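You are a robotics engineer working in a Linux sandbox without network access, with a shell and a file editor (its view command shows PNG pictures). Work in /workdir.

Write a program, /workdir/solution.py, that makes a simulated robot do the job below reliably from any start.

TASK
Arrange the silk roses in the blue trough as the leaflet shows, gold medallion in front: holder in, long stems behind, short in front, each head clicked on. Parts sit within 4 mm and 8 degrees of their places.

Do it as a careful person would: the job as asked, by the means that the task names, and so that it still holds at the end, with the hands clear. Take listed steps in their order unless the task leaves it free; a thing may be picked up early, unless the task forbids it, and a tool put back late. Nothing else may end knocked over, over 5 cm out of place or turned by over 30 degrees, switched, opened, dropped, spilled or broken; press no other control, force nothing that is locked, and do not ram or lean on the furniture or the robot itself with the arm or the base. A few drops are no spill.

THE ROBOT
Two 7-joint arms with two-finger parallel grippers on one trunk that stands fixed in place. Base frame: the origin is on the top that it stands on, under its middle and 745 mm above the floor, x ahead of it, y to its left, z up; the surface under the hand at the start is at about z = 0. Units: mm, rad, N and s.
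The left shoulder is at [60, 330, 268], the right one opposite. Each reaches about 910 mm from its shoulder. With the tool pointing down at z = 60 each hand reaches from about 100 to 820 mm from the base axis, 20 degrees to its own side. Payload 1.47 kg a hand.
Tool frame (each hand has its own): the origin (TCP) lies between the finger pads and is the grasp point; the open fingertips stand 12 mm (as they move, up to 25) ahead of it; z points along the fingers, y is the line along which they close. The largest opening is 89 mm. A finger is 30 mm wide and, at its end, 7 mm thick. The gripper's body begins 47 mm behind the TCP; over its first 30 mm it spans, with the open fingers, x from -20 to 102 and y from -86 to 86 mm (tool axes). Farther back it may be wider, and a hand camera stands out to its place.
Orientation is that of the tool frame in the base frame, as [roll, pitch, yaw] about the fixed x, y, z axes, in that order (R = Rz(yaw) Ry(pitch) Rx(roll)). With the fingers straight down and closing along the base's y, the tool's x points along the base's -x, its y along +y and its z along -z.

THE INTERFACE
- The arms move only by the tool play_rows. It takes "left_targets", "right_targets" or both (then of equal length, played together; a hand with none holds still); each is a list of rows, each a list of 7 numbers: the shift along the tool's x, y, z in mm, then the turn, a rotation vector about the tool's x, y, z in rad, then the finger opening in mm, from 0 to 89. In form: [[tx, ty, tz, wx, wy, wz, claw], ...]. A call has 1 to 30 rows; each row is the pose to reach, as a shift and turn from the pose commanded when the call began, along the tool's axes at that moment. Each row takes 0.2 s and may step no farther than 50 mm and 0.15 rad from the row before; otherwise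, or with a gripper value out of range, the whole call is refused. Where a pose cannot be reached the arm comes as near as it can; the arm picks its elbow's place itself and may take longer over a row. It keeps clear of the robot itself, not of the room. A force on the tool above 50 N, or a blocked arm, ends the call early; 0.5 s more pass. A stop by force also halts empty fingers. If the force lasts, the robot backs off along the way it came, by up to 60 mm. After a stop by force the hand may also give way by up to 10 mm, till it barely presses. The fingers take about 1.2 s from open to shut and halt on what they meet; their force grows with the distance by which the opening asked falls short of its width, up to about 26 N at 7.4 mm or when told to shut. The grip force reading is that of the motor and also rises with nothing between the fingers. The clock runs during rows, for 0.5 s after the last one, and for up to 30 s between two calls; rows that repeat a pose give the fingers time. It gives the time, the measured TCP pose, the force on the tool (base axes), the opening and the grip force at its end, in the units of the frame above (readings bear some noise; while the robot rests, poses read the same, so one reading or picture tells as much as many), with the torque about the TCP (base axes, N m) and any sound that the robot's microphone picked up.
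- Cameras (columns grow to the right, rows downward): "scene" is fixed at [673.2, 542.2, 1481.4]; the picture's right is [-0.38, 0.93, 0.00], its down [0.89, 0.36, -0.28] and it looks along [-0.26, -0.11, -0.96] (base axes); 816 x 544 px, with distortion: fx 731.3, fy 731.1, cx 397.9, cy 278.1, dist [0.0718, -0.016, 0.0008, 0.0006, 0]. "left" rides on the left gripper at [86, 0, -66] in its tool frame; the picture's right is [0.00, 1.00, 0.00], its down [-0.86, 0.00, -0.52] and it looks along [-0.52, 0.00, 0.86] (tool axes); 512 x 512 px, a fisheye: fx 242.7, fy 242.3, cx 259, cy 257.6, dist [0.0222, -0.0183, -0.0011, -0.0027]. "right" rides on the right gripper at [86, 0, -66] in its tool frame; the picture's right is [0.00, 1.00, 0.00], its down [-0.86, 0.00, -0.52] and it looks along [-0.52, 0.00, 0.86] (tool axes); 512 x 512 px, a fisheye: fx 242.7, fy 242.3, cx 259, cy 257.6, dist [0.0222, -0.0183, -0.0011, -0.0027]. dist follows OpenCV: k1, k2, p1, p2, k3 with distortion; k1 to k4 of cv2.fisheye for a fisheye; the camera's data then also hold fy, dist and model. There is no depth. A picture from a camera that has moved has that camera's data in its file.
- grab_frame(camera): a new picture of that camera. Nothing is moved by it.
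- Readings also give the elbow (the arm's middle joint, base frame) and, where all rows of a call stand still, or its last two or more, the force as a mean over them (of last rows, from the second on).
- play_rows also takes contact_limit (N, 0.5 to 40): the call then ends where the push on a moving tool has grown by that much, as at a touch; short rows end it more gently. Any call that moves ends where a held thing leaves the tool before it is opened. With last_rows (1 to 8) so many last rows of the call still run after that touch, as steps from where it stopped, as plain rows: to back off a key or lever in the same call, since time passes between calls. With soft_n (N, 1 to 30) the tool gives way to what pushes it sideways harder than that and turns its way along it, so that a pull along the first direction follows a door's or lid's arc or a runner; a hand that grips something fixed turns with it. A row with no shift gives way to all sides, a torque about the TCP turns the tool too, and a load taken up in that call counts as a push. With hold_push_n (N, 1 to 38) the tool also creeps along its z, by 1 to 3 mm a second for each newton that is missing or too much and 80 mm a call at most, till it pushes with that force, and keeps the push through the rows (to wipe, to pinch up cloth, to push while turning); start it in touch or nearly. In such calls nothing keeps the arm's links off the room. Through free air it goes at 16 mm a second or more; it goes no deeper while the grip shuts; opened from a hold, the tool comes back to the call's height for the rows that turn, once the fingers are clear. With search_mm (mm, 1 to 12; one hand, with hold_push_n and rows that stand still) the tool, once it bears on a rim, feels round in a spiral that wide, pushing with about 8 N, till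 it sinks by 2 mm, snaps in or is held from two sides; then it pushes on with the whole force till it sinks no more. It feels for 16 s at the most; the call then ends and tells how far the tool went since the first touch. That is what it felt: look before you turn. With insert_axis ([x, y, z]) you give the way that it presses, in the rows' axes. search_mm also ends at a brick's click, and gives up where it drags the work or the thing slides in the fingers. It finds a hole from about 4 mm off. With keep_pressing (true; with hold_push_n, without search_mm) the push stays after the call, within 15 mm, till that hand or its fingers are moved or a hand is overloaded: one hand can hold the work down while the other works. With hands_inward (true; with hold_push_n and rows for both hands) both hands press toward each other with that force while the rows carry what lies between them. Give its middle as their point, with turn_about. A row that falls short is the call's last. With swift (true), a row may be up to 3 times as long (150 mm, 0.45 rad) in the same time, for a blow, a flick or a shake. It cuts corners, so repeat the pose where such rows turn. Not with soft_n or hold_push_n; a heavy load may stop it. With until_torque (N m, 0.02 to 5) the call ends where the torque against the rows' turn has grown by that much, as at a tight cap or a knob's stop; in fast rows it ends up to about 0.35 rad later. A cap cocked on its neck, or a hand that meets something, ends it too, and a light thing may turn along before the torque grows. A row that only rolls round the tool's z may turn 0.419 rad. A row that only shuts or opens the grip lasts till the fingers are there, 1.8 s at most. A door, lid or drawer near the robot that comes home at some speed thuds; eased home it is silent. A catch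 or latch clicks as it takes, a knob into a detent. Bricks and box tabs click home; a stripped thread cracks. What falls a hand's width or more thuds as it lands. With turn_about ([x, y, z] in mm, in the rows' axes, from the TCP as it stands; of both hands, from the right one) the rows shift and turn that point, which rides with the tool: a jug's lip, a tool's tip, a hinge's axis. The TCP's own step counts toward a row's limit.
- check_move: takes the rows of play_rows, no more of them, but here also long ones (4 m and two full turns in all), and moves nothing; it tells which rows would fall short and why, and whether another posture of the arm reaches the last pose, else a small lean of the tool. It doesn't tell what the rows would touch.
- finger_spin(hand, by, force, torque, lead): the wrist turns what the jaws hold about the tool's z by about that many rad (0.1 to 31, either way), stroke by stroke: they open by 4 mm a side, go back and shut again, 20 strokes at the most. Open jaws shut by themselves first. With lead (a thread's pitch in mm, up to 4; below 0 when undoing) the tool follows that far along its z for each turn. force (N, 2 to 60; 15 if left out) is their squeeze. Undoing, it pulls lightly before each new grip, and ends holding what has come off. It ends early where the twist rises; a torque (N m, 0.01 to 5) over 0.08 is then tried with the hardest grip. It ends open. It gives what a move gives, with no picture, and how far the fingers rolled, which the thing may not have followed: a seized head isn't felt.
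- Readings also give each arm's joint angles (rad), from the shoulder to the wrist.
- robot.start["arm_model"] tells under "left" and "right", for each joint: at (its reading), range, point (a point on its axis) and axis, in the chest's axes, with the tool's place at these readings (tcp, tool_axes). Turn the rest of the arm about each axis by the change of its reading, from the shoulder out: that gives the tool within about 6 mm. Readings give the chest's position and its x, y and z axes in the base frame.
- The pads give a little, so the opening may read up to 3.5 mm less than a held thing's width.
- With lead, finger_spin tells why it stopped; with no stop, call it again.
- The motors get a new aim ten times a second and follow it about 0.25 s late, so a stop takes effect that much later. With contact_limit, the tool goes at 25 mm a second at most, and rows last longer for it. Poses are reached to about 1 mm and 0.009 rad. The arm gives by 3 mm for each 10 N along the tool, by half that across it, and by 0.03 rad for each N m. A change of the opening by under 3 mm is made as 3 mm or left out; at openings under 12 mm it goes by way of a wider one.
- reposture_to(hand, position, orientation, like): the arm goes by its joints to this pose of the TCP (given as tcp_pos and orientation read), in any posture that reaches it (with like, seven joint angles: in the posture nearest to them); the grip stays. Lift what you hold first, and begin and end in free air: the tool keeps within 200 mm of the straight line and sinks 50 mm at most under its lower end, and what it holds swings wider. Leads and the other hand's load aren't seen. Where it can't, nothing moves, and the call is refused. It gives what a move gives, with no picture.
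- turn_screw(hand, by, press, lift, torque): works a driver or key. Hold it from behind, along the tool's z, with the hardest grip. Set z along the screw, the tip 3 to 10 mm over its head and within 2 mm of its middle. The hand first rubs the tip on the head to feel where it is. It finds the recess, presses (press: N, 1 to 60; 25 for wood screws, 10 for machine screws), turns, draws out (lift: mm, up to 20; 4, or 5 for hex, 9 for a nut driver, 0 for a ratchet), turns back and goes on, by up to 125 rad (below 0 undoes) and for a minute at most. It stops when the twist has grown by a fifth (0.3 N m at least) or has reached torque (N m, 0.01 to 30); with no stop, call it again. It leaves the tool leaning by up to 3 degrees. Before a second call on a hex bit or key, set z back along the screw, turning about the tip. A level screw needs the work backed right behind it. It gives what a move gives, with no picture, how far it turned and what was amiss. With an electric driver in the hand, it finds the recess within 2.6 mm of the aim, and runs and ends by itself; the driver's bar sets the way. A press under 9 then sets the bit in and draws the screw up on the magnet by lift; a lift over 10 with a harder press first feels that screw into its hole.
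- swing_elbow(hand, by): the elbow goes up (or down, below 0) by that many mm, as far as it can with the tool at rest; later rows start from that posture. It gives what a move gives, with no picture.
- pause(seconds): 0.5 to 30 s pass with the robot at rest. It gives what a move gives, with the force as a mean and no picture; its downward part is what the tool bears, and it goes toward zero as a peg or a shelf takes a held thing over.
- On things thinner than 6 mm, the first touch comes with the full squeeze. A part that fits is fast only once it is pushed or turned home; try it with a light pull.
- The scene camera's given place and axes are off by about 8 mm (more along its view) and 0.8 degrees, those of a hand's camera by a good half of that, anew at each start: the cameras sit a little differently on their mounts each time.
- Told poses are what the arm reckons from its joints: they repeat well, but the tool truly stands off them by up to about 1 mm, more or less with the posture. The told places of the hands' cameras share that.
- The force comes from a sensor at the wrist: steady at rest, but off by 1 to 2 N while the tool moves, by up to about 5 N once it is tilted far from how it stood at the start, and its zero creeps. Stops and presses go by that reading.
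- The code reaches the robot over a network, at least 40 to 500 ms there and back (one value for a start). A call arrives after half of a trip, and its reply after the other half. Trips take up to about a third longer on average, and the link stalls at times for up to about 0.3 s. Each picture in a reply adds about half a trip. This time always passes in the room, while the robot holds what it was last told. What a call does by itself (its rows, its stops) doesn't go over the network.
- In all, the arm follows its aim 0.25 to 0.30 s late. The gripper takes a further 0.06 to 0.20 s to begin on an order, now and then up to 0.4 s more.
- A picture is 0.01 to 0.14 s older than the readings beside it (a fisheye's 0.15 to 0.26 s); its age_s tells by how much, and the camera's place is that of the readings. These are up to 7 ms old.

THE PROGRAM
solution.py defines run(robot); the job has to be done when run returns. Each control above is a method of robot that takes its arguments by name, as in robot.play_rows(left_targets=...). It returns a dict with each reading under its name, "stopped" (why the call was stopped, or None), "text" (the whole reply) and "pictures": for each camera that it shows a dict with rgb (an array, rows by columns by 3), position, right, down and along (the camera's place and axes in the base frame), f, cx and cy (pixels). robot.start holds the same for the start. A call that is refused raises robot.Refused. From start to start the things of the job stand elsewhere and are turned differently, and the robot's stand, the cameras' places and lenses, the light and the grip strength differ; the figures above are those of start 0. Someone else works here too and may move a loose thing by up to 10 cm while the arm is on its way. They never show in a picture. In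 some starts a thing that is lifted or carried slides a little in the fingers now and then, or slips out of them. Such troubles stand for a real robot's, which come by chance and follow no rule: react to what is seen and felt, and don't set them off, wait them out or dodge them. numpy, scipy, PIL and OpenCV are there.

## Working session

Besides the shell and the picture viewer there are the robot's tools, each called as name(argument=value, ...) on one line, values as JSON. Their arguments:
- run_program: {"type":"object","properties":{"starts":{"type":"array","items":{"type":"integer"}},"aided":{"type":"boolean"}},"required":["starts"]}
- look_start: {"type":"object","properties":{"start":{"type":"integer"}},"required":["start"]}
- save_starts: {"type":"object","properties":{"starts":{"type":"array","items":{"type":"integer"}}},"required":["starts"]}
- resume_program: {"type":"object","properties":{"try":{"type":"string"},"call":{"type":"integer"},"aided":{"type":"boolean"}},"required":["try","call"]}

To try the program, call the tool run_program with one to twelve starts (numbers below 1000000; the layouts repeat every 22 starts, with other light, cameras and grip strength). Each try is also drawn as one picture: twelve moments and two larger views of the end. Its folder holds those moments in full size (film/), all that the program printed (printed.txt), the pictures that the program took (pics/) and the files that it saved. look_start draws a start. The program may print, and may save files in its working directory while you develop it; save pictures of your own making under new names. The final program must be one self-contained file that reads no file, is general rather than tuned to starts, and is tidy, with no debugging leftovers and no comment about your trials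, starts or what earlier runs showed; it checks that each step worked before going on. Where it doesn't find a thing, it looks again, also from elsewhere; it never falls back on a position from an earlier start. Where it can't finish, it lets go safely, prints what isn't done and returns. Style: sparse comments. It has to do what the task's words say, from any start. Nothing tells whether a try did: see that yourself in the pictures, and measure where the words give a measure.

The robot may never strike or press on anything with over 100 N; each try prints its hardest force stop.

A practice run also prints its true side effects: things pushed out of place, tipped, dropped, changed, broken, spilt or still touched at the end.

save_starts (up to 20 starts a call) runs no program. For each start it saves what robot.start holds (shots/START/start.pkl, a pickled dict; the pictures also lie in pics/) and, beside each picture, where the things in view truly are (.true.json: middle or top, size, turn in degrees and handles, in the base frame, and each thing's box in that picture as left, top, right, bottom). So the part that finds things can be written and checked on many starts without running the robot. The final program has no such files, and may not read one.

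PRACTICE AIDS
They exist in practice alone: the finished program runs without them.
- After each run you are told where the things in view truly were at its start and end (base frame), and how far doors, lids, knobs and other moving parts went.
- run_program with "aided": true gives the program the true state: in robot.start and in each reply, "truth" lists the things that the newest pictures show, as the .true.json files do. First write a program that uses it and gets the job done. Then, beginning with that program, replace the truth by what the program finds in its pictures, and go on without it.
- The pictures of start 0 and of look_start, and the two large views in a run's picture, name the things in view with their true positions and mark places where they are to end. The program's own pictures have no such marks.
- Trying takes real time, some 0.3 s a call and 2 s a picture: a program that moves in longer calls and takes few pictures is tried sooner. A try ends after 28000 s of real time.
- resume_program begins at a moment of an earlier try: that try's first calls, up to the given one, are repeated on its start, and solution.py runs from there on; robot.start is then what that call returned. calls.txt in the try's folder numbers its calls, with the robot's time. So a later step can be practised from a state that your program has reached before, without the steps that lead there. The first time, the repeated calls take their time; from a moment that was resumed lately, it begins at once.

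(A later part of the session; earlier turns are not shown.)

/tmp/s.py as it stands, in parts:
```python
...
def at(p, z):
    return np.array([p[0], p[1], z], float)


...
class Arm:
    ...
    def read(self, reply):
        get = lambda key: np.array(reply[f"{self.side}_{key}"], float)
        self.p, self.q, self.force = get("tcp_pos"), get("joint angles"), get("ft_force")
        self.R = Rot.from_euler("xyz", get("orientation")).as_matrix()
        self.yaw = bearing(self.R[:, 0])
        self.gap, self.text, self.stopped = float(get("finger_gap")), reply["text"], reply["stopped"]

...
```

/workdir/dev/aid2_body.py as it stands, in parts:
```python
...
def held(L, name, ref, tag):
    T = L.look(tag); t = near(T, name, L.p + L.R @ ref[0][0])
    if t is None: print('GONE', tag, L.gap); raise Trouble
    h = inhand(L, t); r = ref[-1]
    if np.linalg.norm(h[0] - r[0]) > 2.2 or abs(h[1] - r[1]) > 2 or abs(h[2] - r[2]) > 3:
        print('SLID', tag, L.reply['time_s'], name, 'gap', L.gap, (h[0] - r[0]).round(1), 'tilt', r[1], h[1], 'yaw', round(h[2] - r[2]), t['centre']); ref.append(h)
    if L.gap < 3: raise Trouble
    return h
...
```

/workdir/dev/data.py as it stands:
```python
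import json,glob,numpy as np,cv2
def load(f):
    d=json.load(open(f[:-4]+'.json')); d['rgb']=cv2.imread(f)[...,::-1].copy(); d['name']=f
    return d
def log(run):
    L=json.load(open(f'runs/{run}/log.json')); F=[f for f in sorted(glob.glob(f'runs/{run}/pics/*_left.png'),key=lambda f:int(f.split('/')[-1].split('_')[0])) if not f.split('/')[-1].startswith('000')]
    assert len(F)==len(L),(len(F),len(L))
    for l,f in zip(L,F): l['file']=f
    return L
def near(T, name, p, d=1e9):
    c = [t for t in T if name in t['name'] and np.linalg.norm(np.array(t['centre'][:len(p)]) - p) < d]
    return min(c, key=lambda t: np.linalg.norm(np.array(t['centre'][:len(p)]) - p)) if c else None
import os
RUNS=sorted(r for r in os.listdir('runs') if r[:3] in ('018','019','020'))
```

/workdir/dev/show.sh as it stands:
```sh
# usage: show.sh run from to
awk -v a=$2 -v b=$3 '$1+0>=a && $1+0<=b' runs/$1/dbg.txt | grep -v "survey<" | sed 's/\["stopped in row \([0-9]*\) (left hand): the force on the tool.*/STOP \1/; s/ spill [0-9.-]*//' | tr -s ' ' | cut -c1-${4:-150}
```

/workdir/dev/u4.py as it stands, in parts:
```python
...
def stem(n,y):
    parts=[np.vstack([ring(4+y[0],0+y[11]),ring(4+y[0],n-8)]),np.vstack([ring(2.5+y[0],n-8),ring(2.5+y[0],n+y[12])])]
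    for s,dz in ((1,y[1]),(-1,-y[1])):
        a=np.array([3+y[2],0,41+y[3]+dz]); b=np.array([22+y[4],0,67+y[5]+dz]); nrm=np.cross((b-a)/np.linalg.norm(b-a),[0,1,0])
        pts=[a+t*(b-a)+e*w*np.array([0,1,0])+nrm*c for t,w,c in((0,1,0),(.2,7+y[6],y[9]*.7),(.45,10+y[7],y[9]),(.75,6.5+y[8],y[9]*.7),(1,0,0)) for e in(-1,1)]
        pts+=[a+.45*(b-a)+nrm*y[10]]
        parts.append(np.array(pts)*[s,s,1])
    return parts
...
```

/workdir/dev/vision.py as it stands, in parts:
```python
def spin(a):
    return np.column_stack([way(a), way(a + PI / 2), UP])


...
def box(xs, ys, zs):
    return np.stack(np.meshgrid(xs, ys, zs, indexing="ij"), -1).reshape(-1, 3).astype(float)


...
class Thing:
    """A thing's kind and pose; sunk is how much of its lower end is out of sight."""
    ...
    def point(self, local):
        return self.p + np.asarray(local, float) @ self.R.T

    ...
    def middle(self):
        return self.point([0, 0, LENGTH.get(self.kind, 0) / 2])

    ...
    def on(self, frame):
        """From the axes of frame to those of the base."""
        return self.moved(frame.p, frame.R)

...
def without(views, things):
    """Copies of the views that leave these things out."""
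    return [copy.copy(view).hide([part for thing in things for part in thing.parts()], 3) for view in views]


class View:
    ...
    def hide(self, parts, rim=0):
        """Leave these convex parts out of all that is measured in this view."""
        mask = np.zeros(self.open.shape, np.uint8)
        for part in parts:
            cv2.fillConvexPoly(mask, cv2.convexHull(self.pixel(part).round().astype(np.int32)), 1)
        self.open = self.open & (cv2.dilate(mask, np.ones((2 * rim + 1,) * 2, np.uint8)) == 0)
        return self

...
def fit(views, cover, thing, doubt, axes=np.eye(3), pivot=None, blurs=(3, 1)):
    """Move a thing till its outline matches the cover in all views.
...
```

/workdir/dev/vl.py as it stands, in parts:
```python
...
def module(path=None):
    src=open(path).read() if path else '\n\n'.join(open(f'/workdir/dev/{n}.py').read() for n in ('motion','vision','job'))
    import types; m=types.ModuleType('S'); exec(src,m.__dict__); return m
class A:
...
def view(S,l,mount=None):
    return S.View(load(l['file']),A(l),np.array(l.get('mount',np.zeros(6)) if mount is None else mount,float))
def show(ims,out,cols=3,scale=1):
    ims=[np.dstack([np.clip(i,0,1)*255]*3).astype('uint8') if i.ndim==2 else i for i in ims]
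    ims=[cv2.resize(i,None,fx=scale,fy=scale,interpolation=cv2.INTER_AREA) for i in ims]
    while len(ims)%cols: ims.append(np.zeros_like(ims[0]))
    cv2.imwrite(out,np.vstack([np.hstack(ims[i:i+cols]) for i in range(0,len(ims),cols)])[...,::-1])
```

```bash
cd /workdir; grep -n -E "TROUBLE|study_fallen|grip_fallen|lay_down|take |put_stem|take_stock" runs/068_start674/dbg.txt | tr -s ' ' | cut -c1-190 | head -70
```

```text
28: 111.9 TROUBLE the grip missed (holder)
34: 139.0 take holder [-0.12 -0. 27.9 ] gap 9.9
47: 173.2 look 26 survey<take_stock [365.5 -9.9 275.3] -3.14 88.9
48: 175.0 look 27 survey<take_stock [424.8 103.8 275.4] -3.14 88.9
49: 178.1 look 28 survey<take_stock [364.6 216.6 274.9] -3.14 88.9
50: 180.2 look 29 survey<take_stock [424. 330.2 274.8] -3.14 88.9
51: 182.8 look 30 survey<take_stock [363.2 443.6 275.3] 3.14 88.9
52: 185.7 look 31 survey<take_stock [423. 556.6 274.9] -3.14 88.9
53: 187.7 look 32 survey<take_stock [362.1 670.7 275.5] -3.14 88.9
56: 187.7 take_stock [('short', [422.0, -1.0, 56.0], 0.0), ('short', [419.0, 149.0, 55.0], 0.0), ('long', [289.0, 147.0, 73.0], 0.0), ('long', [291.0, 72.0, 73.0], 0.0), ('short', [421.0, 74
61: 209.9 take long [ -0.34 -0. 118.3 ] gap 8.0
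77: 236.4 put_stem 
83: 259.0 take long [ -0.77 -0. 119.59] gap 8.0
95: 285.1 put_stem 
97: 301.0 look 44 inspect<study_fallen [278.9 -20.6 122. ] -0.1 15.6
98: 314.0 look 45 inspect<study_fallen [278. -20.3 122.2] 1.99 15.6
99: 327.0 look 46 inspect<study_fallen [278. -20.7 122.3] -2.19 15.6
101: 327.0 study_fallen long [268.61 -20.55 23.33] -31 lean 85 share 0.94 err [-2.39 0.45 1.33] yaw 0.4 tilt 85.3/85
102: 362.3 take long [39.36 -0. 88.78] gap 7.6
104: 367.1 grip_fallen tool z [-0.67 0.39 -0.63] held z [-0.57 0. -0.82] q [ 0.79 0.61 0.07 1.08 0.29 2.29 -2.72]
206: 585.6 TROUBLE it slipped out of the fingers (long)
207: 601.8 look 54 survey<take_stock [345.8 -10.3 274.5] -3.13 88.5
208: 603.8 look 55 survey<take_stock [404.3 127. 275.3] -3.14 88.5
209: 607.0 look 56 survey<take_stock [344. 261.7 274.9] -3.14 88.5
210: 611.5 look 57 survey<take_stock [403.9 398.1 275.1] -3.14 88.5
211: 613.5 look 58 survey<take_stock [343.2 534.2 274.8] -3.13 88.5
212: 616.0 look 59 survey<take_stock [402.3 670.5 274.7] -3.14 88.5
215: 616.0 take_stock [('short', [422.0, -1.0, 56.0], 0.0), ('short', [419.0, 149.0, 56.0], 0.0), ('short', [421.0, 74.0, 55.0], 0.0), ('long', [245.0, 258.0, 19.0], 1.7), 10]
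216: 631.8 look 60 inspect<study_fallen [244.5 258. 144.7] 2.37 16.0
217: 643.7 look 61 inspect<study_fallen [244.4 258.4 144.5] -1.82 16.0
218: 658.0 look 62 inspect<study_fallen [244.9 258.4 144. ] 0.28 16.0
220: 658.0 study_fallen long [244.59 256.91 21.98] 108 lean 89 share 0.95 err [ 0.59 -3.09 3.98] yaw 1.5 tilt 89.1/95
222: 686.0 TROUBLE the grip missed (long)
223: 693.3 look 63 survey<take_stock [385.5 -9.9 274.3] -3.14 88.5
224: 695.2 look 64 survey<take_stock [445.3 103.6 275.4] -3.14 88.5
225: 697.9 look 65 survey<take_stock [384.2 216.6 274.2] -3.14 88.5
226: 700.0 look 66 survey<take_stock [444. 331.2 274.8] -3.14 88.5
227: 702.5 look 67 survey<take_stock [383.2 443.6 274.6] -3.14 88.5
228: 705.0 look 68 survey<take_stock [443.2 557.3 274.3] -3.13 88.5
229: 706.9 look 69 survey<take_stock [381.8 670.6 275. ] -3.13 88.5
232: 706.9 take_stock [('short', [422.0, -1.0, 55.0], 0.0), ('short', [421.0, 74.0, 56.0], 0.0), ('short', [419.0, 149.0, 56.0], 0.0), ('long', [244.0, 259.0, 21.0], 1.7), 10]
233: 722.4 look 70 inspect<study_fallen [244.4 259.3 145.3] 2.37 15.6
234: 734.4 look 71 inspect<study_fallen [243.4 260.1 145.5] -1.81 15.6
235: 748.6 look 72 inspect<study_fallen [244.1 259.4 145.4] 0.29 15.6
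237: 748.6 study_fallen long [244.69 257.19 22.01] 108 lean 92 share 0.95 err [ 0.69 -2.81 4.01] yaw 0.9 tilt 92.3/95
238: 748.6 TROUBLE there is no room for the hand
239: 762.1 look 73 survey<take_stock [365.4 -9.8 274.7] -3.14 88.9
240: 764.2 look 74 survey<take_stock [424.8 126.3 274.7] -3.14 88.9
241: 767.4 look 75 survey<take_stock [364.2 262.3 274.7] -3.14 88.9
242: 769.9 look 76 survey<take_stock [424.3 398.5 274.8] -3.14 88.9
243: 771.9 look 77 survey<take_stock [363. 534.1 274.6] -3.14 88.9
244: 774.3 look 78 survey<take_stock [422.9 670.3 274.2] -3.14 88.9
247: 774.3 take_stock [('short', [422.0, -1.0, 56.0], 0.0), ('short', [421.0, 74.0, 55.0], 0.0), ('short', [419.0, 149.0, 56.0], 0.0), ('long', [244.0, 260.0, 19.0], 1.7), 10]
248: 789.9 look 79 inspect<study_fallen [243.4 260.1 143.6] 2.38 15.6
249: 802.1 look 80 inspect<study_fallen [244.1 259.6 143.4] -1.81 15.6
250: 816.6 look 81 inspect<study_fallen [243.8 259.6 143.7] 0.3 15.6
252: 816.6 study_fallen long [244.64 257.23 21.63] 107 lean 94 share 0.95 err [ 0.64 -2.77 3.63] yaw 0.4 tilt 94.1/95
253: 816.6 TROUBLE there is no room for the hand
254: 830.4 look 82 survey<take_stock [345.5 -9.7 274.9] -3.13 88.9
255: 832.4 look 83 survey<take_stock [405.2 104. 275.2] -3.14 88.9
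256: 835.8 look 84 survey<take_stock [345. 216.7 274.5] -3.14 88.9
257: 837.9 look 85 survey<take_stock [404.2 330.6 274.6] -3.14 88.9
258: 840.5 look 86 survey<take_stock [343.5 443.6 274.9] -3.14 88.9
259: 844.3 look 87 survey<take_stock [403.4 556.8 274.8] -3.14 88.9
260: 846.9 look 88 survey<take_stock [343. 669.1 274.8] -3.14 88.9
263: 846.9 take_stock [('short', [422.0, -1.0, 56.0], 0.0), ('short', [421.0, 74.0, 56.0], 0.0), ('short', [419.0, 149.0, 55.0], 0.0), ('long', [245.0, 257.0, 21.0], 1.7), 10]
264: 864.7 look 89 inspect<study_fallen [244.2 257.1 121.7] 2.37 15.6
265: 877.8 look 90 inspect<study_fallen [244.9 257. 121.5] -1.81 15.6
266: 893.1 look 91 inspect<study_fallen [244.4 257.6 121.3] 0.29 15.6
268: 893.1 study_fallen long [245.43 255.56 19.6 ] 110 lean 83 share 0.92 err [ 1.43 -4.44 1.6 ] yaw -175.9 tilt 82.8/95
```

View /workdir/runs/068_start674/film.png

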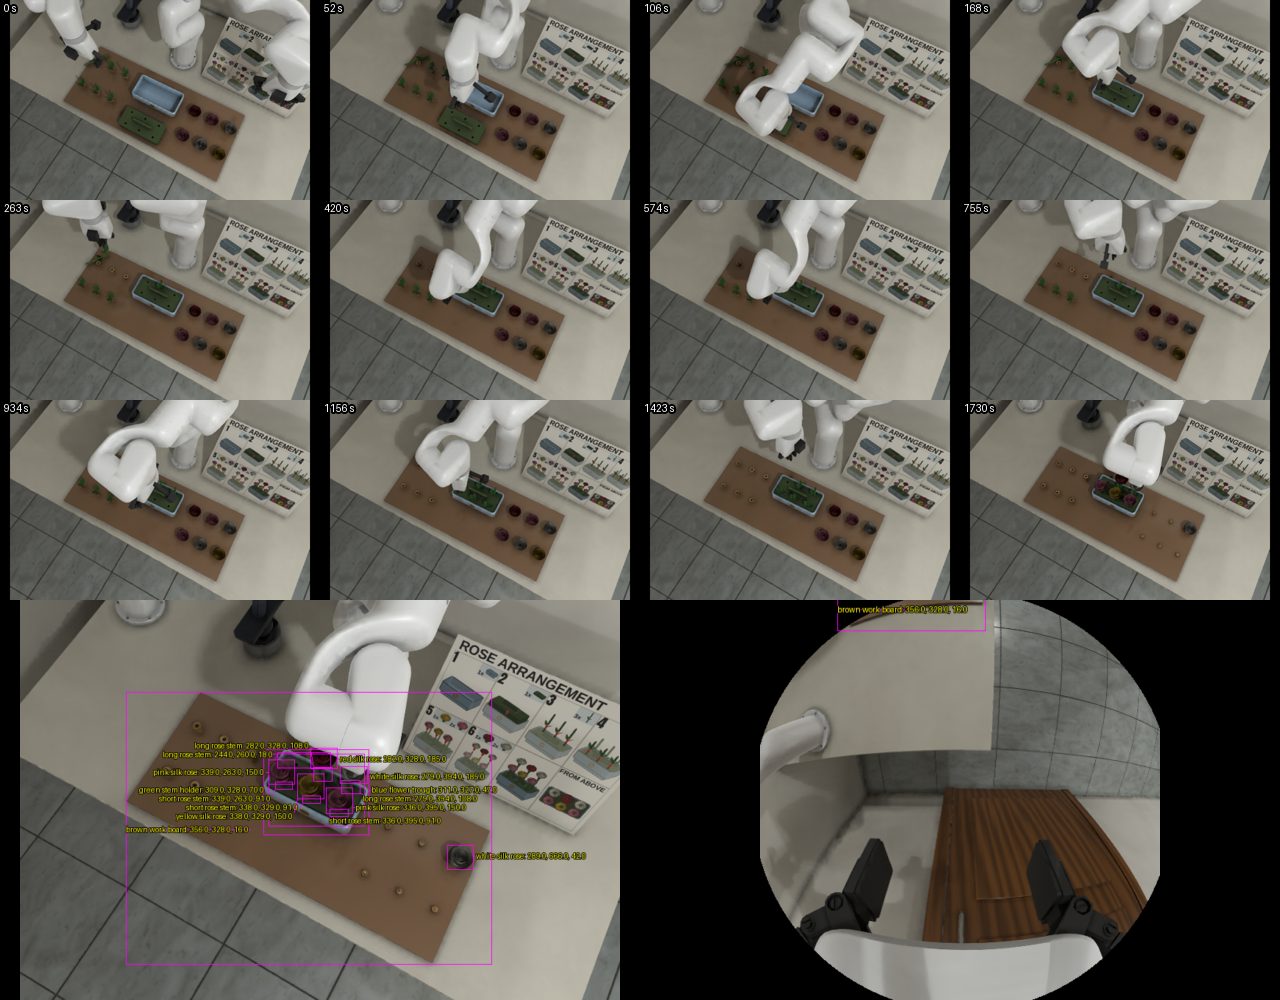

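```bash
cd /workdir; sh dev/show.sh 068_start674 327 590 170 | awk 'NR<=60 || NR>95'; grep -n "TRUE\|long rose" runs/068_start674/dbg.txt | head -3; python - <<'E'
import json
L=json.load(open('/workdir/runs/068_start674/log.json'))
for i in range(44,55):
    l=L[i]; print(i,l['tag'],l['t'],[round(x,1) for x in l['p']],[(t['centre'],t['yaw'],t['tilt']) for t in l['truth'] if 'long' in t['name'] and t['centre'][1]<300])
E
```

```text
 327.0 look 46 inspect<study_fallen [278. -20.7 122.3] -2.19 15.6
 327.0 fit best_fit long [213.98 12.38 18.12] d [-0.3 0.23 0.4 ] dyaw -0.2 share 0.94 err [-2.39 0.45 1.33] yaw 0.4 tilt 85.3/85
 327.0 study_fallen long [268.61 -20.55 23.33] -31 lean 85 share 0.94 err [-2.39 0.45 1.33] yaw 0.4 tilt 85.3/85
 362.3 take long [39.36 -0. 88.78] gap 7.6
 367.1 lift [0.1 0. 0. ]
 367.1 grip_fallen tool z [-0.67 0.39 -0.63] held z [-0.57 0. -0.82] q [ 0.79 0.61 0.07 1.08 0.29 2.29 -2.72]
 371.8 look 47 track<approach [302.3 259. 295.3] -0.08 7.6
 371.8 fit refit_trough trough [312.05 327.15 0. ] d [1.04 0.14 0. ] dyaw 0.0 share 0.99 err [ 1.05 0.15 -0. ] yaw 0.2 tilt 0.0/0
 371.8 spot_hole [283.67 260.55 80. ]
 376.8 look 48 sight<g [301.7 259.3 203.1] -0.07 7.6
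 376.8 spot_hole [284.07 260.45 80. ]
 376.8 fit sight long [291.91 268.01 114.48] d [7.06 7.64 7.01] dyaw 11.7 share 0.80 err [ 6.04 -0.38 3.88] yaw 14.0 tilt 7.8/12
 376.8 fit sight long [284.3 268.59 113.17] d [-0.55 8.22 5.7 ] dyaw 15.8 share 0.80 err [ 5.04 -0.34 2.9 ] yaw 18.1 tilt 5.3/12
 376.8 sight hole [284.07 260.45 80. ] held [35.23 -8.15 84.67]
 378.4 look 49 sight<g [301.3 259.7 197.9] -0.14 7.6
 378.4 spot_hole [284.62 261.03 80. ]
 378.4 fit sight long [290.6 260.91 108.55] d [7.84 0.23 0.82] dyaw 9.9 share 0.79 err [5.36 0.04 3.24] yaw 11.9 tilt 5.6/11
 378.4 fit sight long [282.71 261.45 106.86] d [-0.05 0.77 -0.86] dyaw 14.7 share 0.78 err [ 4.3 -0.21 1.86] yaw 16.7 tilt 0.8/11
 378.4 sight hole [284.62 261.03 80. ] held [35.58 -9. 85.38]
 383.2 aim [285.25 260.56 87.47]
 385.2 X [302.7 260.7 170. ] [0. 0.1 1. ] STOP 6
 389.9 aim [284.77 261.69 82.99]
 391.4 X [302.8 260.3 170.3] [-0.2 0. 0.9] STOP 4
 396.2 aim [283.07 262.08 82.45]
 397.6 X [301.4 261. 170.1] [-0.1 0. 0.6] STOP 3
 402.4 aim [285.74 261.31 82.89]
 403.9 X [303.9 261. 170.1] [-0.3 -0.1 0.5] STOP 4
 408.5 aim [284.24 261.71 81.69]
 410.1 X [301.7 261.6 170.2] [-0.2 0.1 0.3] STOP 4
 414.8 aim [284.33 259.8 82.67]
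 416.2 X [301. 259.5 170.2] [-0.1 0.1 0.8] STOP 3
 421.0 aim [284.74 261.47 81.69]
 422.4 X [302.4 261.4 170. ] [-0.2 0. 0.7] STOP 3
 427.1 aim [284.84 259.79 82.29]
 428.5 X [302.9 259.4 170.1] [-0.1 0.2 0.4] STOP 3
 429.6 peck False
 431.4 look 50 sight<g [302.4 260.2 199. ] -0.14 7.6
 431.4 spot_hole [284.68 260.69 80. ]
 431.4 fit sight long [291.43 259.03 109.19] d [ 7.07 -2.27 0.56] dyaw 10.9 share 0.78 err [5.37 0.37 2.89] yaw 14.0 tilt 5.6/12
 431.4 fit sight long [284.38 259.39 107.79] d [ 0.01 -1.91 -0.83] dyaw 14.6 share 0.77 err [4.52 0.13 1.79] yaw 17.7 tilt 0.7/12
 431.4 sight hole [284.68 260.69 80. ] held [35.84 -7.11 85.5 ]
 433.0 look 51 sight<g [303.2 260.1 198.9] -0.13 7.6
 433.0 spot_hole [284.69 260.8 80. ]
 433.0 fit sight long [293.9 260.17 109.71] d [ 8.39 -0.25 2.09] dyaw 8.6 share 0.77 err [ 6.56 -0.12 3.29] yaw 11.7 tilt 6.6/12
 433.0 fit sight long [285.51 260.78 107.59] d [-0. 0.36 -0.04] dyaw 13.8 share 0.77 err [ 5.43 -0.45 1.59] yaw 16.9 tilt 0.2/12
 433.0 sight hole [284.69 260.8 80. ] held [35.81 -7.47 85.52]
 435.4 aim [284.49 260.67 87.15]
 437.5 X [301.8 260.6 170.2] [-0.4 0.1 0.7] STOP 6
 442.2 aim [284.9 259.98 82.6 ]
 443.8 X [303.4 260.3 169.8] [-0.3 -0.1 0.6] STOP 4
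 448.5 aim [283.73 261.2 83.24]
 450.1 X [301.6 260.6 169.6] [-0.1 0.3 0.8] STOP 4
 454.8 aim [284.73 259.81 81.78]
 456.3 X [303.4 259.5 169.7] [-0.1 0. 1.1] STOP 3
 461.0 aim [284.04 262.39 81.82]
 462.5 X [302.2 261.8 169.9] [-0.3 0.2 0.7] STOP 4
 467.2 aim [284.92 260.4 82.42]
 468.7 X [302.1 259.9 170. ] [0.1 0.1 0.6] STOP 4
 473.5 aim [284.41 261.08 81.26]
 474.9 X [302.2 261. 169.9] [-0.2 -0.1 0.5] STOP 3
 555.2 fit sight long [285.01 259.93 108.03] d [0.01 0.49 0.38] dyaw 15.4 share 0.81 err [ 4.76 -0.67 4.02] yaw 19.6 tilt 0.4/14
 555.2 sight hole [284.57 260.8 80. ] held [34.73 -4.71 83.31]
 560.0 aim [284.83 261.45 86.68]
 561.9 X [302.3 260.4 169.5] [-0.1 0.6 0.9] STOP 5
 565.4 aim [284.5 260.98 82.17]
 566.9 X [302. 260.1 169.5] [-0.4 0.3 0.8] STOP 3
 571.5 aim [282.79 261.1 82.42]
 573.0 X [301.6 259.9 169.4] [-0.1 0. 0.7] STOP 3
 577.8 aim [285.96 260.27 82.04]
 579.3 X [303.9 260. 169.2] [0. 0.5 0.8] STOP 4
 584.0 aim [283.63 260.15 82.5 ]
 585.6 X [301.7 259.7 169.2] [0.1 0.1 0.1] STOP 4
 585.6 TROUBLE it slipped out of the fingers (long)
44 inspect<study_fallen 301.0 [278.9, -20.6, 122.0] [([271.0, -21.0, 22.0], 59.0, 85)]
45 inspect<study_fallen 314.0 [278.0, -20.3, 122.2] [([271.0, -21.0, 22.0], 59.0, 85)]
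46 inspect<study_fallen 327.0 [278.0, -20.7, 122.3] [([271.0, -21.0, 22.0], 59.0, 85)]
47 track<approach 371.8 [302.3, 259.0, 295.3] [([280.0, 263.0, 267.0], -91.0, 12)]
48 sight<g 376.8 [301.7, 259.3, 203.1] [([279.0, 263.0, 174.0], -91.0, 12)]
49 sight<g 378.4 [301.3, 259.7, 197.9] [([279.0, 261.0, 169.0], -91.0, 11)]
50 sight<g 431.4 [302.4, 260.2, 199.0] [([280.0, 260.0, 170.0], -92.0, 12)]
51 sight<g 433.0 [303.2, 260.1, 198.9] [([280.0, 261.0, 170.0], -92.0, 12)]
52 sight<g 553.6 [302.7, 260.4, 198.9] [([280.0, 260.0, 170.0], -93.0, 14)]
53 sight<g 555.2 [302.5, 259.9, 196.7] [([280.0, 261.0, 168.0], -93.0, 14)]
54 survey<take_stock 601.8 [345.8, -10.3, 274.5] [([244.0, 260.0, 18.0], -163.0, 95)]
```

```bash
cd /workdir; cat > dev/y1.py <<'E'
import glob,re,json,numpy as np
for d in sorted(glob.glob('runs/0[56]*/dbg.txt')):
    L=open(d).read().split('\n')
    for i,l in enumerate(L):
        if ' grip_fallen ' in l:
            sf=[x for x in L[:i] if ' study_fallen ' in x][-1]
            stop=any(' X ' in x for x in L[i-4:i])
            fits=[];n=0;res='?'
            for x in L[i+1:]:
                if 'fit sight' in x and len(fits)<1: fits.append(x)
                if ' aim ' in x: n+=1
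                if 'put_stem' in x: res='ok';break
                if 'TROUBLE' in x: res=x[15:40];break
                if 'lay_down' in x: res='laid';break
            if fits:
                f=re.sub(r'\s+',' ',fits[0]); s=re.sub(r'\s+',' ',sf)
                print(d[5:-8],s.split()[2] if s[0]==' ' else s.split()[2],s[s.rfind('tilt'):],'stop' if stop else '-','|',f[f.find(' d ['):f.find('dyaw')],f[f.rfind('tilt'):],n,res)
E
python dev/y1.py; cat dev/drop.py
```

```text
050_start458 short tilt 2.6/2 - |  d [-1.24 0.21 -0.69]  tilt 1.6/1 1 ok
050_start458 long tilt 9.6/2 - |  d [14.88 -3.13 11.56]  tilt 10.2/10 2 ok
050_start458 long tilt 1.2/0 - |  d [ 2.76 -1.08 1.15]  tilt 1.8/1 1 ok
050_start458 short tilt 82.5/84 stop |  d [-0.42 -0.46 2.32]  tilt 0.5/1 1 ok
061_start1070 long tilt 89.6/90 stop |  d [-5.81 1.56 1.26]  tilt 3.4/2 1 ok
061_start1137 long tilt 3.4/4 - |  d [-1.83 2.17 -0.82]  tilt 0.8/0 2 ok
066_start1004 long tilt 95.2/95 - |  d [-5.85 -0.86 0.92]  tilt 3.3/1 1 ok
066_start1004 long tilt 86.6/87 stop |  d [-18.45 4.63 5.1 ]  tilt 12.9/10 2 ok
066_start1004 short tilt 74.2/75 stop |  d [-9.99 4.48 0.63]  tilt 6.9/7 1 ok
066_start1006 long tilt 95.3/95 - |  d [-5.04 2.31 1.83]  tilt 3.1/2 1 ok
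066_start1006 short tilt 83.0/84 - |  d [-2.9 1.51 1.74]  tilt 1.1/2 1 ok
066_start1006 short tilt 83.6/84 - |  d [-2.89 2.2 1.78]  tilt 2.0/1 1 ok
066_start1009 long tilt 95.4/95 - |  d [-8.4 1.02 2.25]  tilt 5.2/0 3 ok
066_start1009 short tilt 0.6/0 - |  d [-0.83 -0.26 -1.24]  tilt 0.9/1 1 ok
066_start1009 short tilt 83.3/84 - |  d [-1.82 1.9 2.82]  tilt 1.9/1 1 ok
066_start3 short tilt 0.6/0 - |  d [-1.38 -0.96 -3.5 ]  tilt 1.5/1 1 ok
066_start3 short tilt 20.4/21 stop |  d [ 3.47 -0.44 -3.47]  tilt 1.0/0 1 it slipped out of the fin
066_start3 short tilt 0.9/0 - |  d [-0.7 -0.93 -0.92]  tilt 1.2/1 1 ok
066_start36 long tilt 95.2/95 - |  d [-11.32 1.72 -2.87]  tilt 7.0/1 1 ok
066_start36 long tilt 95.6/95 stop |  d [-8.01 0.87 1.46]  tilt 4.8/1 1 ok
066_start36 short tilt 82.6/84 - |  d [-0.68 -2.58 2.28]  tilt 1.4/2 1 ok
066_start42 long tilt 95.2/95 stop |  d [-4.62 6.98 1.7 ]  tilt 5.0/0 1 ok
066_start42 short tilt 1.3/0 - |  d [ 2.87 -1.32 -0.03]  tilt 1.9/1 2 ok
066_start42 short tilt 10.2/10 stop |  d [ 0.6 -0.66 0.77]  tilt 0.1/0 1 ok
068_start674 long tilt 85.3/85 - |  d [7.06 7.64 7.01]  tilt 7.8/12 33 it slipped out of the fin

_put_stem = Job.put_stem
def put_stem_(s, hole, turn=0):
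    if not hasattr(s, 'rng'):
        s.rng = np.random.default_rng(int(abs(s.robot.start['left_tcp_pos'][0] * 1000 + s.robot.start['right_tcp_pos'][1] * 10)))
        s.drops = list(s.rng.choice(list(STEMS), 3, replace=False))
    if hole in s.drops and s.arm.R[2, 2] < -0.98:
        s.drops.remove(hole)
        f = s.rng.uniform(0, 0.9); z = s.arm.p[2]
        goal = at(s.place(hole), 200 + GRASP[s.held.kind])
        s.arm.move(s.arm.p + f * (goal - s.arm.p))
        note('DROP', hole, s.held.kind, 'f %.2f' % f, s.arm.p)
        s.arm.grip(13); s.arm.grip(0)
    return _put_stem(s, hole, turn)
Job.put_stem = put_stem_
Job.crown = lambda s, hole: s.heads.__setitem__(hole, Thing('red', [0, 0, 0]))
Job.straighten = lambda s: None
_ts = Job.take_stock
def ts(s):
    _ts(s)
    note('TRUE', [(t['name'][:5], t['centre'], t['tilt']) for l in LOG[-6:] for t in l['truth'] if 'stem' in t['name'] and 'holder' not in t['name'] and (t['tilt'] > 5)][-2:])
Job.take_stock = ts
```

```bash
cd /workdir; cat dev/xlib.py; ls runs/068_start674/pics | sed -n 95,112p; python - <<'E'
import json,cv2,numpy as np,glob
fs=sorted(glob.glob('/workdir/runs/068_start674/pics/*left.png'))
print(len(fs),fs[:3])
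E
```

```text
import math, json, time
import numpy as np
import cv2
from scipy.spatial.transform import Rotation as Rot

def down(yaw):
    """tool pointing down, tool x along base heading yaw"""
    c, s = math.cos(yaw), math.sin(yaw)
    return np.array([[c, s, 0], [s, -c, 0], [0, 0, -1.0]])

def rotv(v):
    return Rot.from_rotvec(v).as_matrix()

class Arm:
    def __init__(s, robot, side):
        s.r, s.side = robot, side
        s.take(robot.start)
        s.cp, s.cR = s.p.copy(), s.R.copy()
        s.claw = min(89, s.gap)
    def take(s, rep):
        s.rep = rep
        s.p = np.array(rep[s.side + '_tcp_pos'], float)
        s.R = Rot.from_euler('xyz', rep[s.side + '_orientation']).as_matrix()
        s.gap = rep[s.side + '_finger_gap']
        s.F = np.array(rep[s.side + '_ft_force'], float)
        s.q = np.array(rep[s.side + '_joint angles'], float)
    def rows(s, p, R, claw, step=40, turn=0.14, rv=None):
        d = s.cR.T @ (np.array(p, float) - s.cp)
        w = Rot.from_matrix(s.cR.T @ R).as_rotvec() if rv is None else rv
        n = max(1, math.ceil(np.linalg.norm(d) / step), math.ceil(np.linalg.norm(w) / turn))
        return [list(d * k / n) + list(w * k / n) + [claw] for k in range(1, n + 1)]
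    def play(s, rows, **kw):
        rep = s.r.play_rows(**{s.side + '_targets': [[float(x) for x in r] for r in rows]}, **kw)
        s.take(rep)
        s.claw = rows[-1][6]
        if rep['stopped'] or kw.get('hold_push_n') or kw.get('soft_n'):
            pass
            s.cp, s.cR = s.p.copy(), s.R.copy()
        else:
            s.cp = s.cp + s.cR @ np.array(rows[-1][:3])
            s.cR = s.cR @ rotv(rows[-1][3:6])
        return rep
    def go(s, p=None, R=None, claw=None, step=40, hold=0, **kw):
        p = s.cp if p is None else p
        R = s.cR if R is None else R
        claw = s.claw if claw is None else claw
        rows = s.rows(p, R, claw, step)
        rows += [rows[-1]] * hold
        rep = s.play(rows[:30], **kw)
        if len(rows) > 30 and not rep['stopped']:
            return s.go(p, R, claw, step, hold, **kw)
        if kw: print(s.side, 'go', np.round(p, 1), 'at', s.p, 'F', s.F, 'gap', s.gap)
        if not rep['stopped'] and not kw and np.linalg.norm(s.p - p) > 6: raise RuntimeError(rep['text'])
        return rep
    def look(s):
        return s.r.grab_frame(camera=s.side)

CAM_P = np.array([86., 0, -66])
CAM_A = np.array([-0.5171, 0, 0.856])
def cam_pose(pos, target, xhint):
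    """tool pose putting the camera at pos looking at target"""
    a = np.array(target, float) - pos; a /= np.linalg.norm(a)
    dn = np.array(xhint, float); dn = dn - a * (dn @ a); dn /= np.linalg.norm(dn)
    rt = np.cross(dn, a)
    C = np.c_[rt, dn, a]
    Ct = np.array([[0, 1, 0], [-0.856, 0, -0.5171], [-0.5171, 0, 0.856]]).T
    R = C @ Ct.T
    R = Rot.from_matrix(R).as_matrix()
    return np.array(pos) - R @ CAM_P, R

def show(rep):
    print('   ', [l[:200] for l in rep['text'].split('\n') if not l.startswith(('right', 'chest', 'left_elbow', 'left_joint', 'left_ori', 'left joints','left_moment','left_ft','stopped in'))][:14])
def truth(rep, key):
    print('   T', [(t['name'][:9], t['centre'], t['yaw'], t['tilt'], t['foot_top_z']) for t in rep.get('truth', []) if key in t['name'] and t['centre'][2] > 75])
def extra(rep):
    x = [l[:200] for l in rep['text'].split('\n') if not l.startswith(('right_', 'left_', 'chest', 'time', 'left joints', 'right joints', 'stopped in row'))]
    if x: print('   X', x)
198_left.json
198_left.png
203_left.json
203_left.png
207_left.json
207_left.png
223_left.json
223_left.png
226_left.json
226_left.png
228_left.json
228_left.png
272_left.json
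272_left.png
274_left.json
274_left.png
375_left.json
375_left.png
198 ['/workdir/runs/068_start674/pics/000_left.png', '/workdir/runs/068_start674/pics/007_left.png', '/workdir/runs/068_start674/pics/010_left.png']
```

```bash
cd /workdir; cat dev/vl.py | head -40; grep -l "log.json" dev/*.py | head -20
```

```text
import sys,json,glob,math,numpy as np,cv2,importlib.util
sys.path.insert(0,'/workdir/dev'); sys.path.insert(0,'/workdir')
from data import load, log
def module(path=None):
    src=open(path).read() if path else '\n\n'.join(open(f'/workdir/dev/{n}.py').read() for n in ('motion','vision','job'))
    import types; m=types.ModuleType('S'); exec(src,m.__dict__); return m
class A:
    def __init__(s,l):
        s.p=np.array(l['p']); s.gap=l['gap']
        c,n=math.cos(l['yaw']),math.sin(l['yaw'])
        s.R=np.array(l['R']) if 'R' in l else np.array([[c,n,0],[n,-c,0],[0,0,-1.]]); s.yaw=l['yaw']
def view(S,l,mount=None):
    return S.View(load(l['file']),A(l),np.array(l.get('mount',np.zeros(6)) if mount is None else mount,float))
def show(ims,out,cols=3,scale=1):
    ims=[np.dstack([np.clip(i,0,1)*255]*3).astype('uint8') if i.ndim==2 else i for i in ims]
    ims=[cv2.resize(i,None,fx=scale,fy=scale,interpolation=cv2.INTER_AREA) for i in ims]
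    while len(ims)%cols: ims.append(np.zeros_like(ims[0]))
    cv2.imwrite(out,np.vstack([np.hstack(ims[i:i+cols]) for i in range(0,len(ims),cols)])[...,::-1])
dev/a2.py
dev/aid.py
dev/aid2_body.py
dev/b4.py
dev/data.py
dev/dbg.py
dev/final.py
dev/hold.py
dev/lean.py
dev/pk3.py
dev/res.py
dev/t4.py
dev/t7.py
dev/x6.py
dev/z10.py
dev/z3.py
```

```bash
cd /workdir; cat dev/data.py | head -30; cat > dev/y2.py <<'E'
from vl import *
S=module()
items=[]
for d in sorted(glob.glob('/workdir/runs/06[168]*')):
    try: L=log(d)
    except Exception as e: continue
    for i,l in enumerate(L):
        if l['tag'].startswith('sight') and l['held'] and l['held'][2][2][2]>-0.95:
            items.append((d,i,l))
print(len(items))
ims=[]
for d,i,l in items:
    if '674' in d and i in (48,51,53) or '066_start36' in d and len(ims)<3:
        im=load(l['file'])['rgb']; ims.append(im[130:420,110:400]); print(d,i)
show(ims,'/tmp/a.png',3,1.5)
E
cd dev; python y2.py
```

```text
import json,glob,numpy as np,cv2
def load(f):
    d=json.load(open(f[:-4]+'.json')); d['rgb']=cv2.imread(f)[...,::-1].copy(); d['name']=f
    return d
def log(run):
    L=json.load(open(f'runs/{run}/log.json')); F=[f for f in sorted(glob.glob(f'runs/{run}/pics/*_left.png'),key=lambda f:int(f.split('/')[-1].split('_')[0])) if not f.split('/')[-1].startswith('000')]
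    assert len(F)==len(L),(len(F),len(L))
    for l,f in zip(L,F): l['file']=f
    return L
def near(T, name, p, d=1e9):
    c = [t for t in T if name in t['name'] and np.linalg.norm(np.array(t['centre'][:len(p)]) - p) < d]
    return min(c, key=lambda t: np.linalg.norm(np.array(t['centre'][:len(p)]) - p)) if c else None
import os
RUNS=sorted(r for r in os.listdir('runs') if r[:3] in ('018','019','020'))Traceback (most recent call last):
  File "/workdir/dev/y2.py", line 1, in <module>
    from vl import *
  File "/workdir/dev/vl.py", line 3, in <module>
    from data import load, log
  File "/workdir/dev/data.py", line 14, in <module>
    RUNS=sorted(r for r in os.listdir('runs') if r[:3] in ('018','019','020'))
                           ~~~~~~~~~~^^^^^^^^
FileNotFoundError: [Errno 2] No such file or directory: 'runs'
```

```bash
cd /workdir; sed -i "s#for d in sorted(glob.glob('/workdir/runs/06\[168\]\*')):#for d in sorted(x[5:] for x in glob.glob('runs/06[168]*')):#" dev/y2.py; python dev/y2.py
```

```text
32
066_start36 51
066_start36 67
066_start36 68
068_start674 48
068_start674 51
068_start674 53
```

View /tmp/a.png

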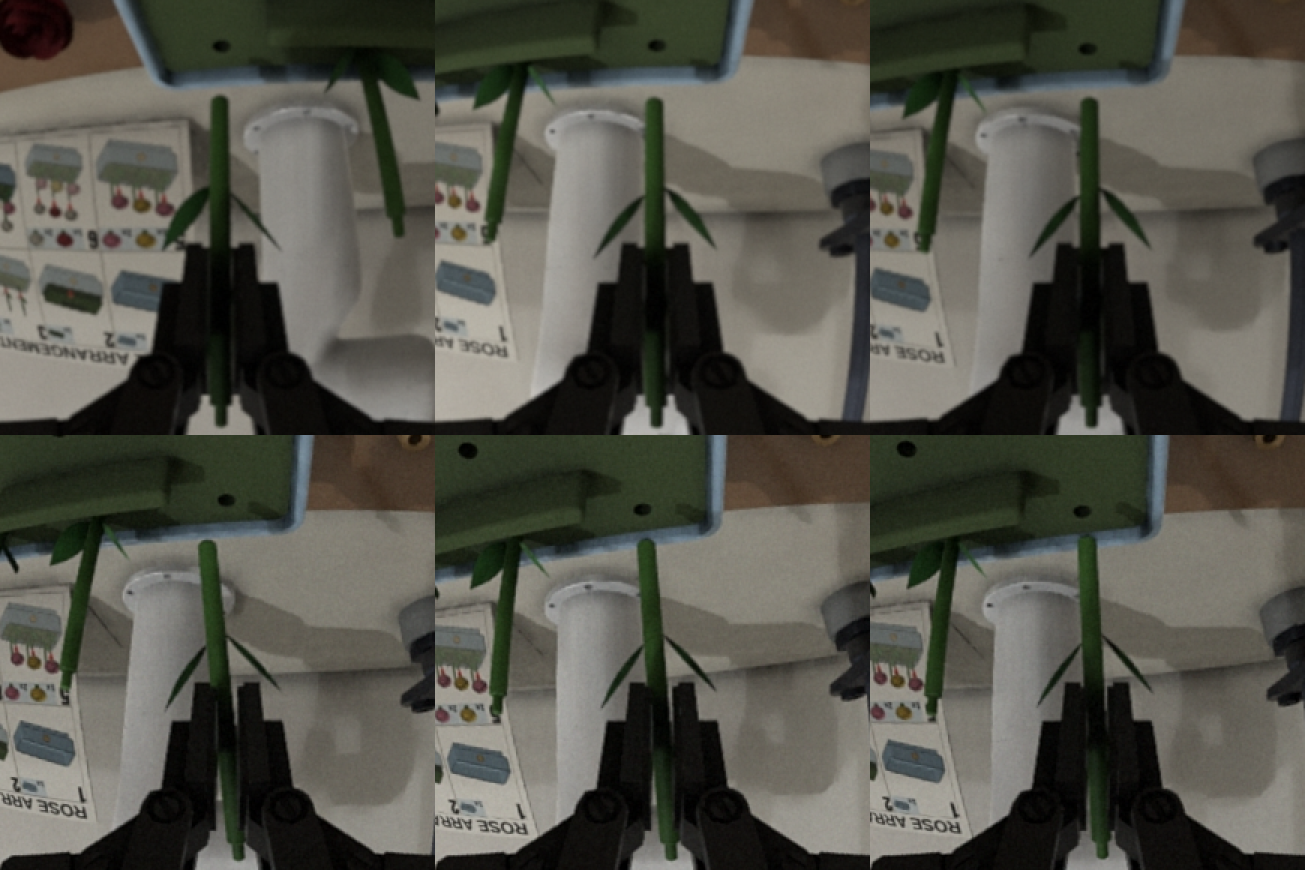

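```bash
cd /workdir; cat > dev/y2.py <<'E'
from vl import *
import data
S=module()
np.set_printoptions(precision=1,suppress=True,linewidth=200)
items=[]
for d in sorted(x[5:] for x in glob.glob('runs/06[1-9]*')+glob.glob('runs/07*')):
    try: L=log(d)
    except Exception as e: continue
    for i,l in enumerate(L):
        if l['tag'].startswith('track') and l['held'] and l['held'][0] in S.LENGTH and l['held'][2][2][2]>-0.95:
            items.append((d,i,l,L))
for d,i,l,L in items:
    a=A(l); held=S.Thing(l['held'][0],l['held'][1],np.array(l['held'][2])); stem=held.on(a)
    T=data.near(l['truth'],'rose stem',stem.middle())
    tr=[t for k in L[:i+1] for t in k['truth'] if 'trough' in t['name']][-1]
    trough=S.Thing('trough',S.at(tr['centre'],0),S.spin(math.radians(tr['yaw'])))
    placed=[S.Thing(k,p,np.array(R)) for k,p,R in l['placed']]
    pinch=held.point([0,0,(15*S.UP-held.p)@held.R[:,2]]); pivot=a.p+a.R@pinch
    axes=np.column_stack([np.cross(stem.R[:,2],a.R[:,1]),a.R[:,1],-stem.R[:,2]])
    out=f"{d} {stem.kind:5} tilt {T['tilt']:2} prior {(stem.middle()-T['centre'])@axes}"
    for rows,doubt in ((400,(3,0.5,4,0.05,0.15,0.5)),(430,(3,0.5,4,0.05,0.15,0.5))):
        v=view(S,l)
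        if rows>400:
            v.open[400:rows,240:280]=True
        v=S.without([v],placed+[trough])[0]
        v.hide([a.p+S.box((-16,16),(-9,9),(-25,28))@a.R.T],1)
        seen=S.fit([v],'stem',stem,doubt,axes,pivot,(3,1))
        out+=f" | {(seen.middle()-T['centre'])@axes} pitch {math.degrees(-seen.R[:,2]@axes[:,0]):5.1f} lean {math.degrees(seen.lean):4.1f} sh {seen.share:.2f}"
    print(out)
E
python dev/y2.py
```

```text
061_start1070 long  tilt  2 prior [2.9 0.5 1.5] | [-4.5  0.2  3.6] pitch   0.6 lean  0.9 sh 0.88 | [-5.   0.2  3.8] pitch   1.0 lean  1.3 sh 0.89
066_start1004 long  tilt  0 prior [2.  0.1 2. ] | [-5.   0.9  4.4] pitch  -0.5 lean  0.3 sh 0.93 | [-5.   0.9  4.4] pitch  -0.5 lean  0.3 sh 0.93
066_start1004 long  tilt 10 prior [7.3 0.9 2.7] | [2.2 0.6 0.3] pitch -12.2 lean 12.7 sh 0.94 | [ 3.5  0.6 -0.3] pitch -12.5 lean 12.9 sh 0.93
066_start1004 short tilt  7 prior [ 1.2 -5.   0.3] | [ 3.4  0.1 -1.1] pitch  -2.5 lean  7.6 sh 0.96 | [ 3.4  0.1 -1.1] pitch  -2.5 lean  7.6 sh 0.96
066_start1006 long  tilt  1 prior [1.4 0.9 3.2] | [-7.8  0.2  5.5] pitch   0.8 lean  1.4 sh 0.90 | [-7.8  0.2  5.5] pitch   0.8 lean  1.4 sh 0.90
066_start1006 short tilt  1 prior [2.3 0.6 1.9] | [-4.5  0.2  4.4] pitch   4.8 lean  4.8 sh 0.88 | [-4.5  0.2  4.4] pitch   4.8 lean  4.8 sh 0.88
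066_start1006 short tilt  1 prior [2.2 1.3 2. ] | [ 0.3 -0.2  2.3] pitch   2.5 lean  2.4 sh 0.91 | [ 0.3 -0.2  2.3] pitch   2.5 lean  2.4 sh 0.91
066_start1009 long  tilt  0 prior [3.6 0.2 2.2] | [-3.1 -0.4  2.9] pitch  -1.6 lean  1.7 sh 0.92 | [-3.1 -0.4  2.9] pitch  -1.6 lean  1.7 sh 0.92
066_start1009 short tilt  1 prior [3.6 0.2 2.2] | [ 3.1 -1.2 -0.5] pitch  -2.9 lean  3.1 sh 0.93 | [ 3.1 -1.2 -0.5] pitch  -2.9 lean  3.1 sh 0.93
066_start1009 short tilt  1 prior [3.5 0.2 2.2] | [ 1.4 -0.9  0.2] pitch  -3.3 lean  3.4 sh 0.92 | [ 1.4 -0.9  0.2] pitch  -3.3 lean  3.4 sh 0.92
066_start3 short tilt  0 prior [0.6 0.5 1.2] | [0.4 0.  1.4] pitch  -1.7 lean  1.8 sh 0.93 | [0.4 0.  1.4] pitch  -1.7 lean  1.8 sh 0.93
066_start36 long  tilt  1 prior [1.3 0.1 0.7] | [-7.  -0.9  6.3] pitch  -1.9 lean  2.0 sh 0.88 | [-7.  -0.9  6.3] pitch  -1.9 lean  2.0 sh 0.88
066_start36 long  tilt  1 prior [ 1.5 -0.1  2.2] | [-10.4   0.    5.6] pitch   1.2 lean  1.3 sh 0.86 | [-10.4   0.    5.6] pitch   1.2 lean  1.3 sh 0.86
066_start36 short tilt  3 prior [ 2.  -1.6  1.5] | [-3.5  0.   3.7] pitch   5.8 lean  6.0 sh 0.88 | [-3.5  0.   3.7] pitch   5.8 lean  6.0 sh 0.88
066_start42 long  tilt  1 prior [0.9 0.7 1.9] | [-9.1  0.3  5.4] pitch  -0.0 lean  0.6 sh 0.90 | [-9.1  0.3  5.4] pitch  -0.0 lean  0.6 sh 0.90
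068_start674 long  tilt 12 prior [4.6 2.3 3.1] | [-5.8 -0.6  4.2] pitch  11.2 lean 12.6 sh 0.90 | [-5.8 -0.6  4.2] pitch  11.2 lean 12.6 sh 0.90
```

```bash
cd /workdir; grep -n -i -E "stop|refus|block" runs/067_start674/calls.txt | grep -v "play_rows" | head; sed -n 1,3p runs/067_start674/calls.txt | cut -c1-250; grep -n reposture runs/067_start674/calls.txt | cut -c1-140 | sed -n 28,60p
```

```text
1 0.9 s play_rows
2 4.2 s play_rows
3 5.4 s play_rows
78:78 139.2 s reposture_to
80:80 141.9 s reposture_to
82:82 144.7 s reposture_to
84:84 146.6 s reposture_to
86:86 155.8 s reposture_to
89:89 160.3 s reposture_to
97:97 176.6 s reposture_to
117:117 208.3 s reposture_to
120:120 211.7 s reposture_to
128:128 227.1 s reposture_to
129:129 229.5 s reposture_to
143:143 251.5 s reposture_to
153:153 270.3 s reposture_to
157:157 284.1 s reposture_to
161:161 297.1 s reposture_to
165:165 313.3 s reposture_to
166:166 318.6 s reposture_to
167:167 324.5 s reposture_to
174:174 349.3 s reposture_to
502:502 762.7 s reposture_to
509:509 784.6 s reposture_to
510:510 790.0 s reposture_to
511:511 791.9 s reposture_to
513:513 794.0 s reposture_to
515:515 797.6 s reposture_to
517:517 801.4 s reposture_to
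519:519 803.3 s reposture_to
521:521 805.8 s reposture_to
524:524 816.6 s reposture_to
528:528 827.5 s reposture_to
532:532 841.1 s reposture_to
536:536 854.2 s reposture_to
541:541 870.5 s reposture_to
```

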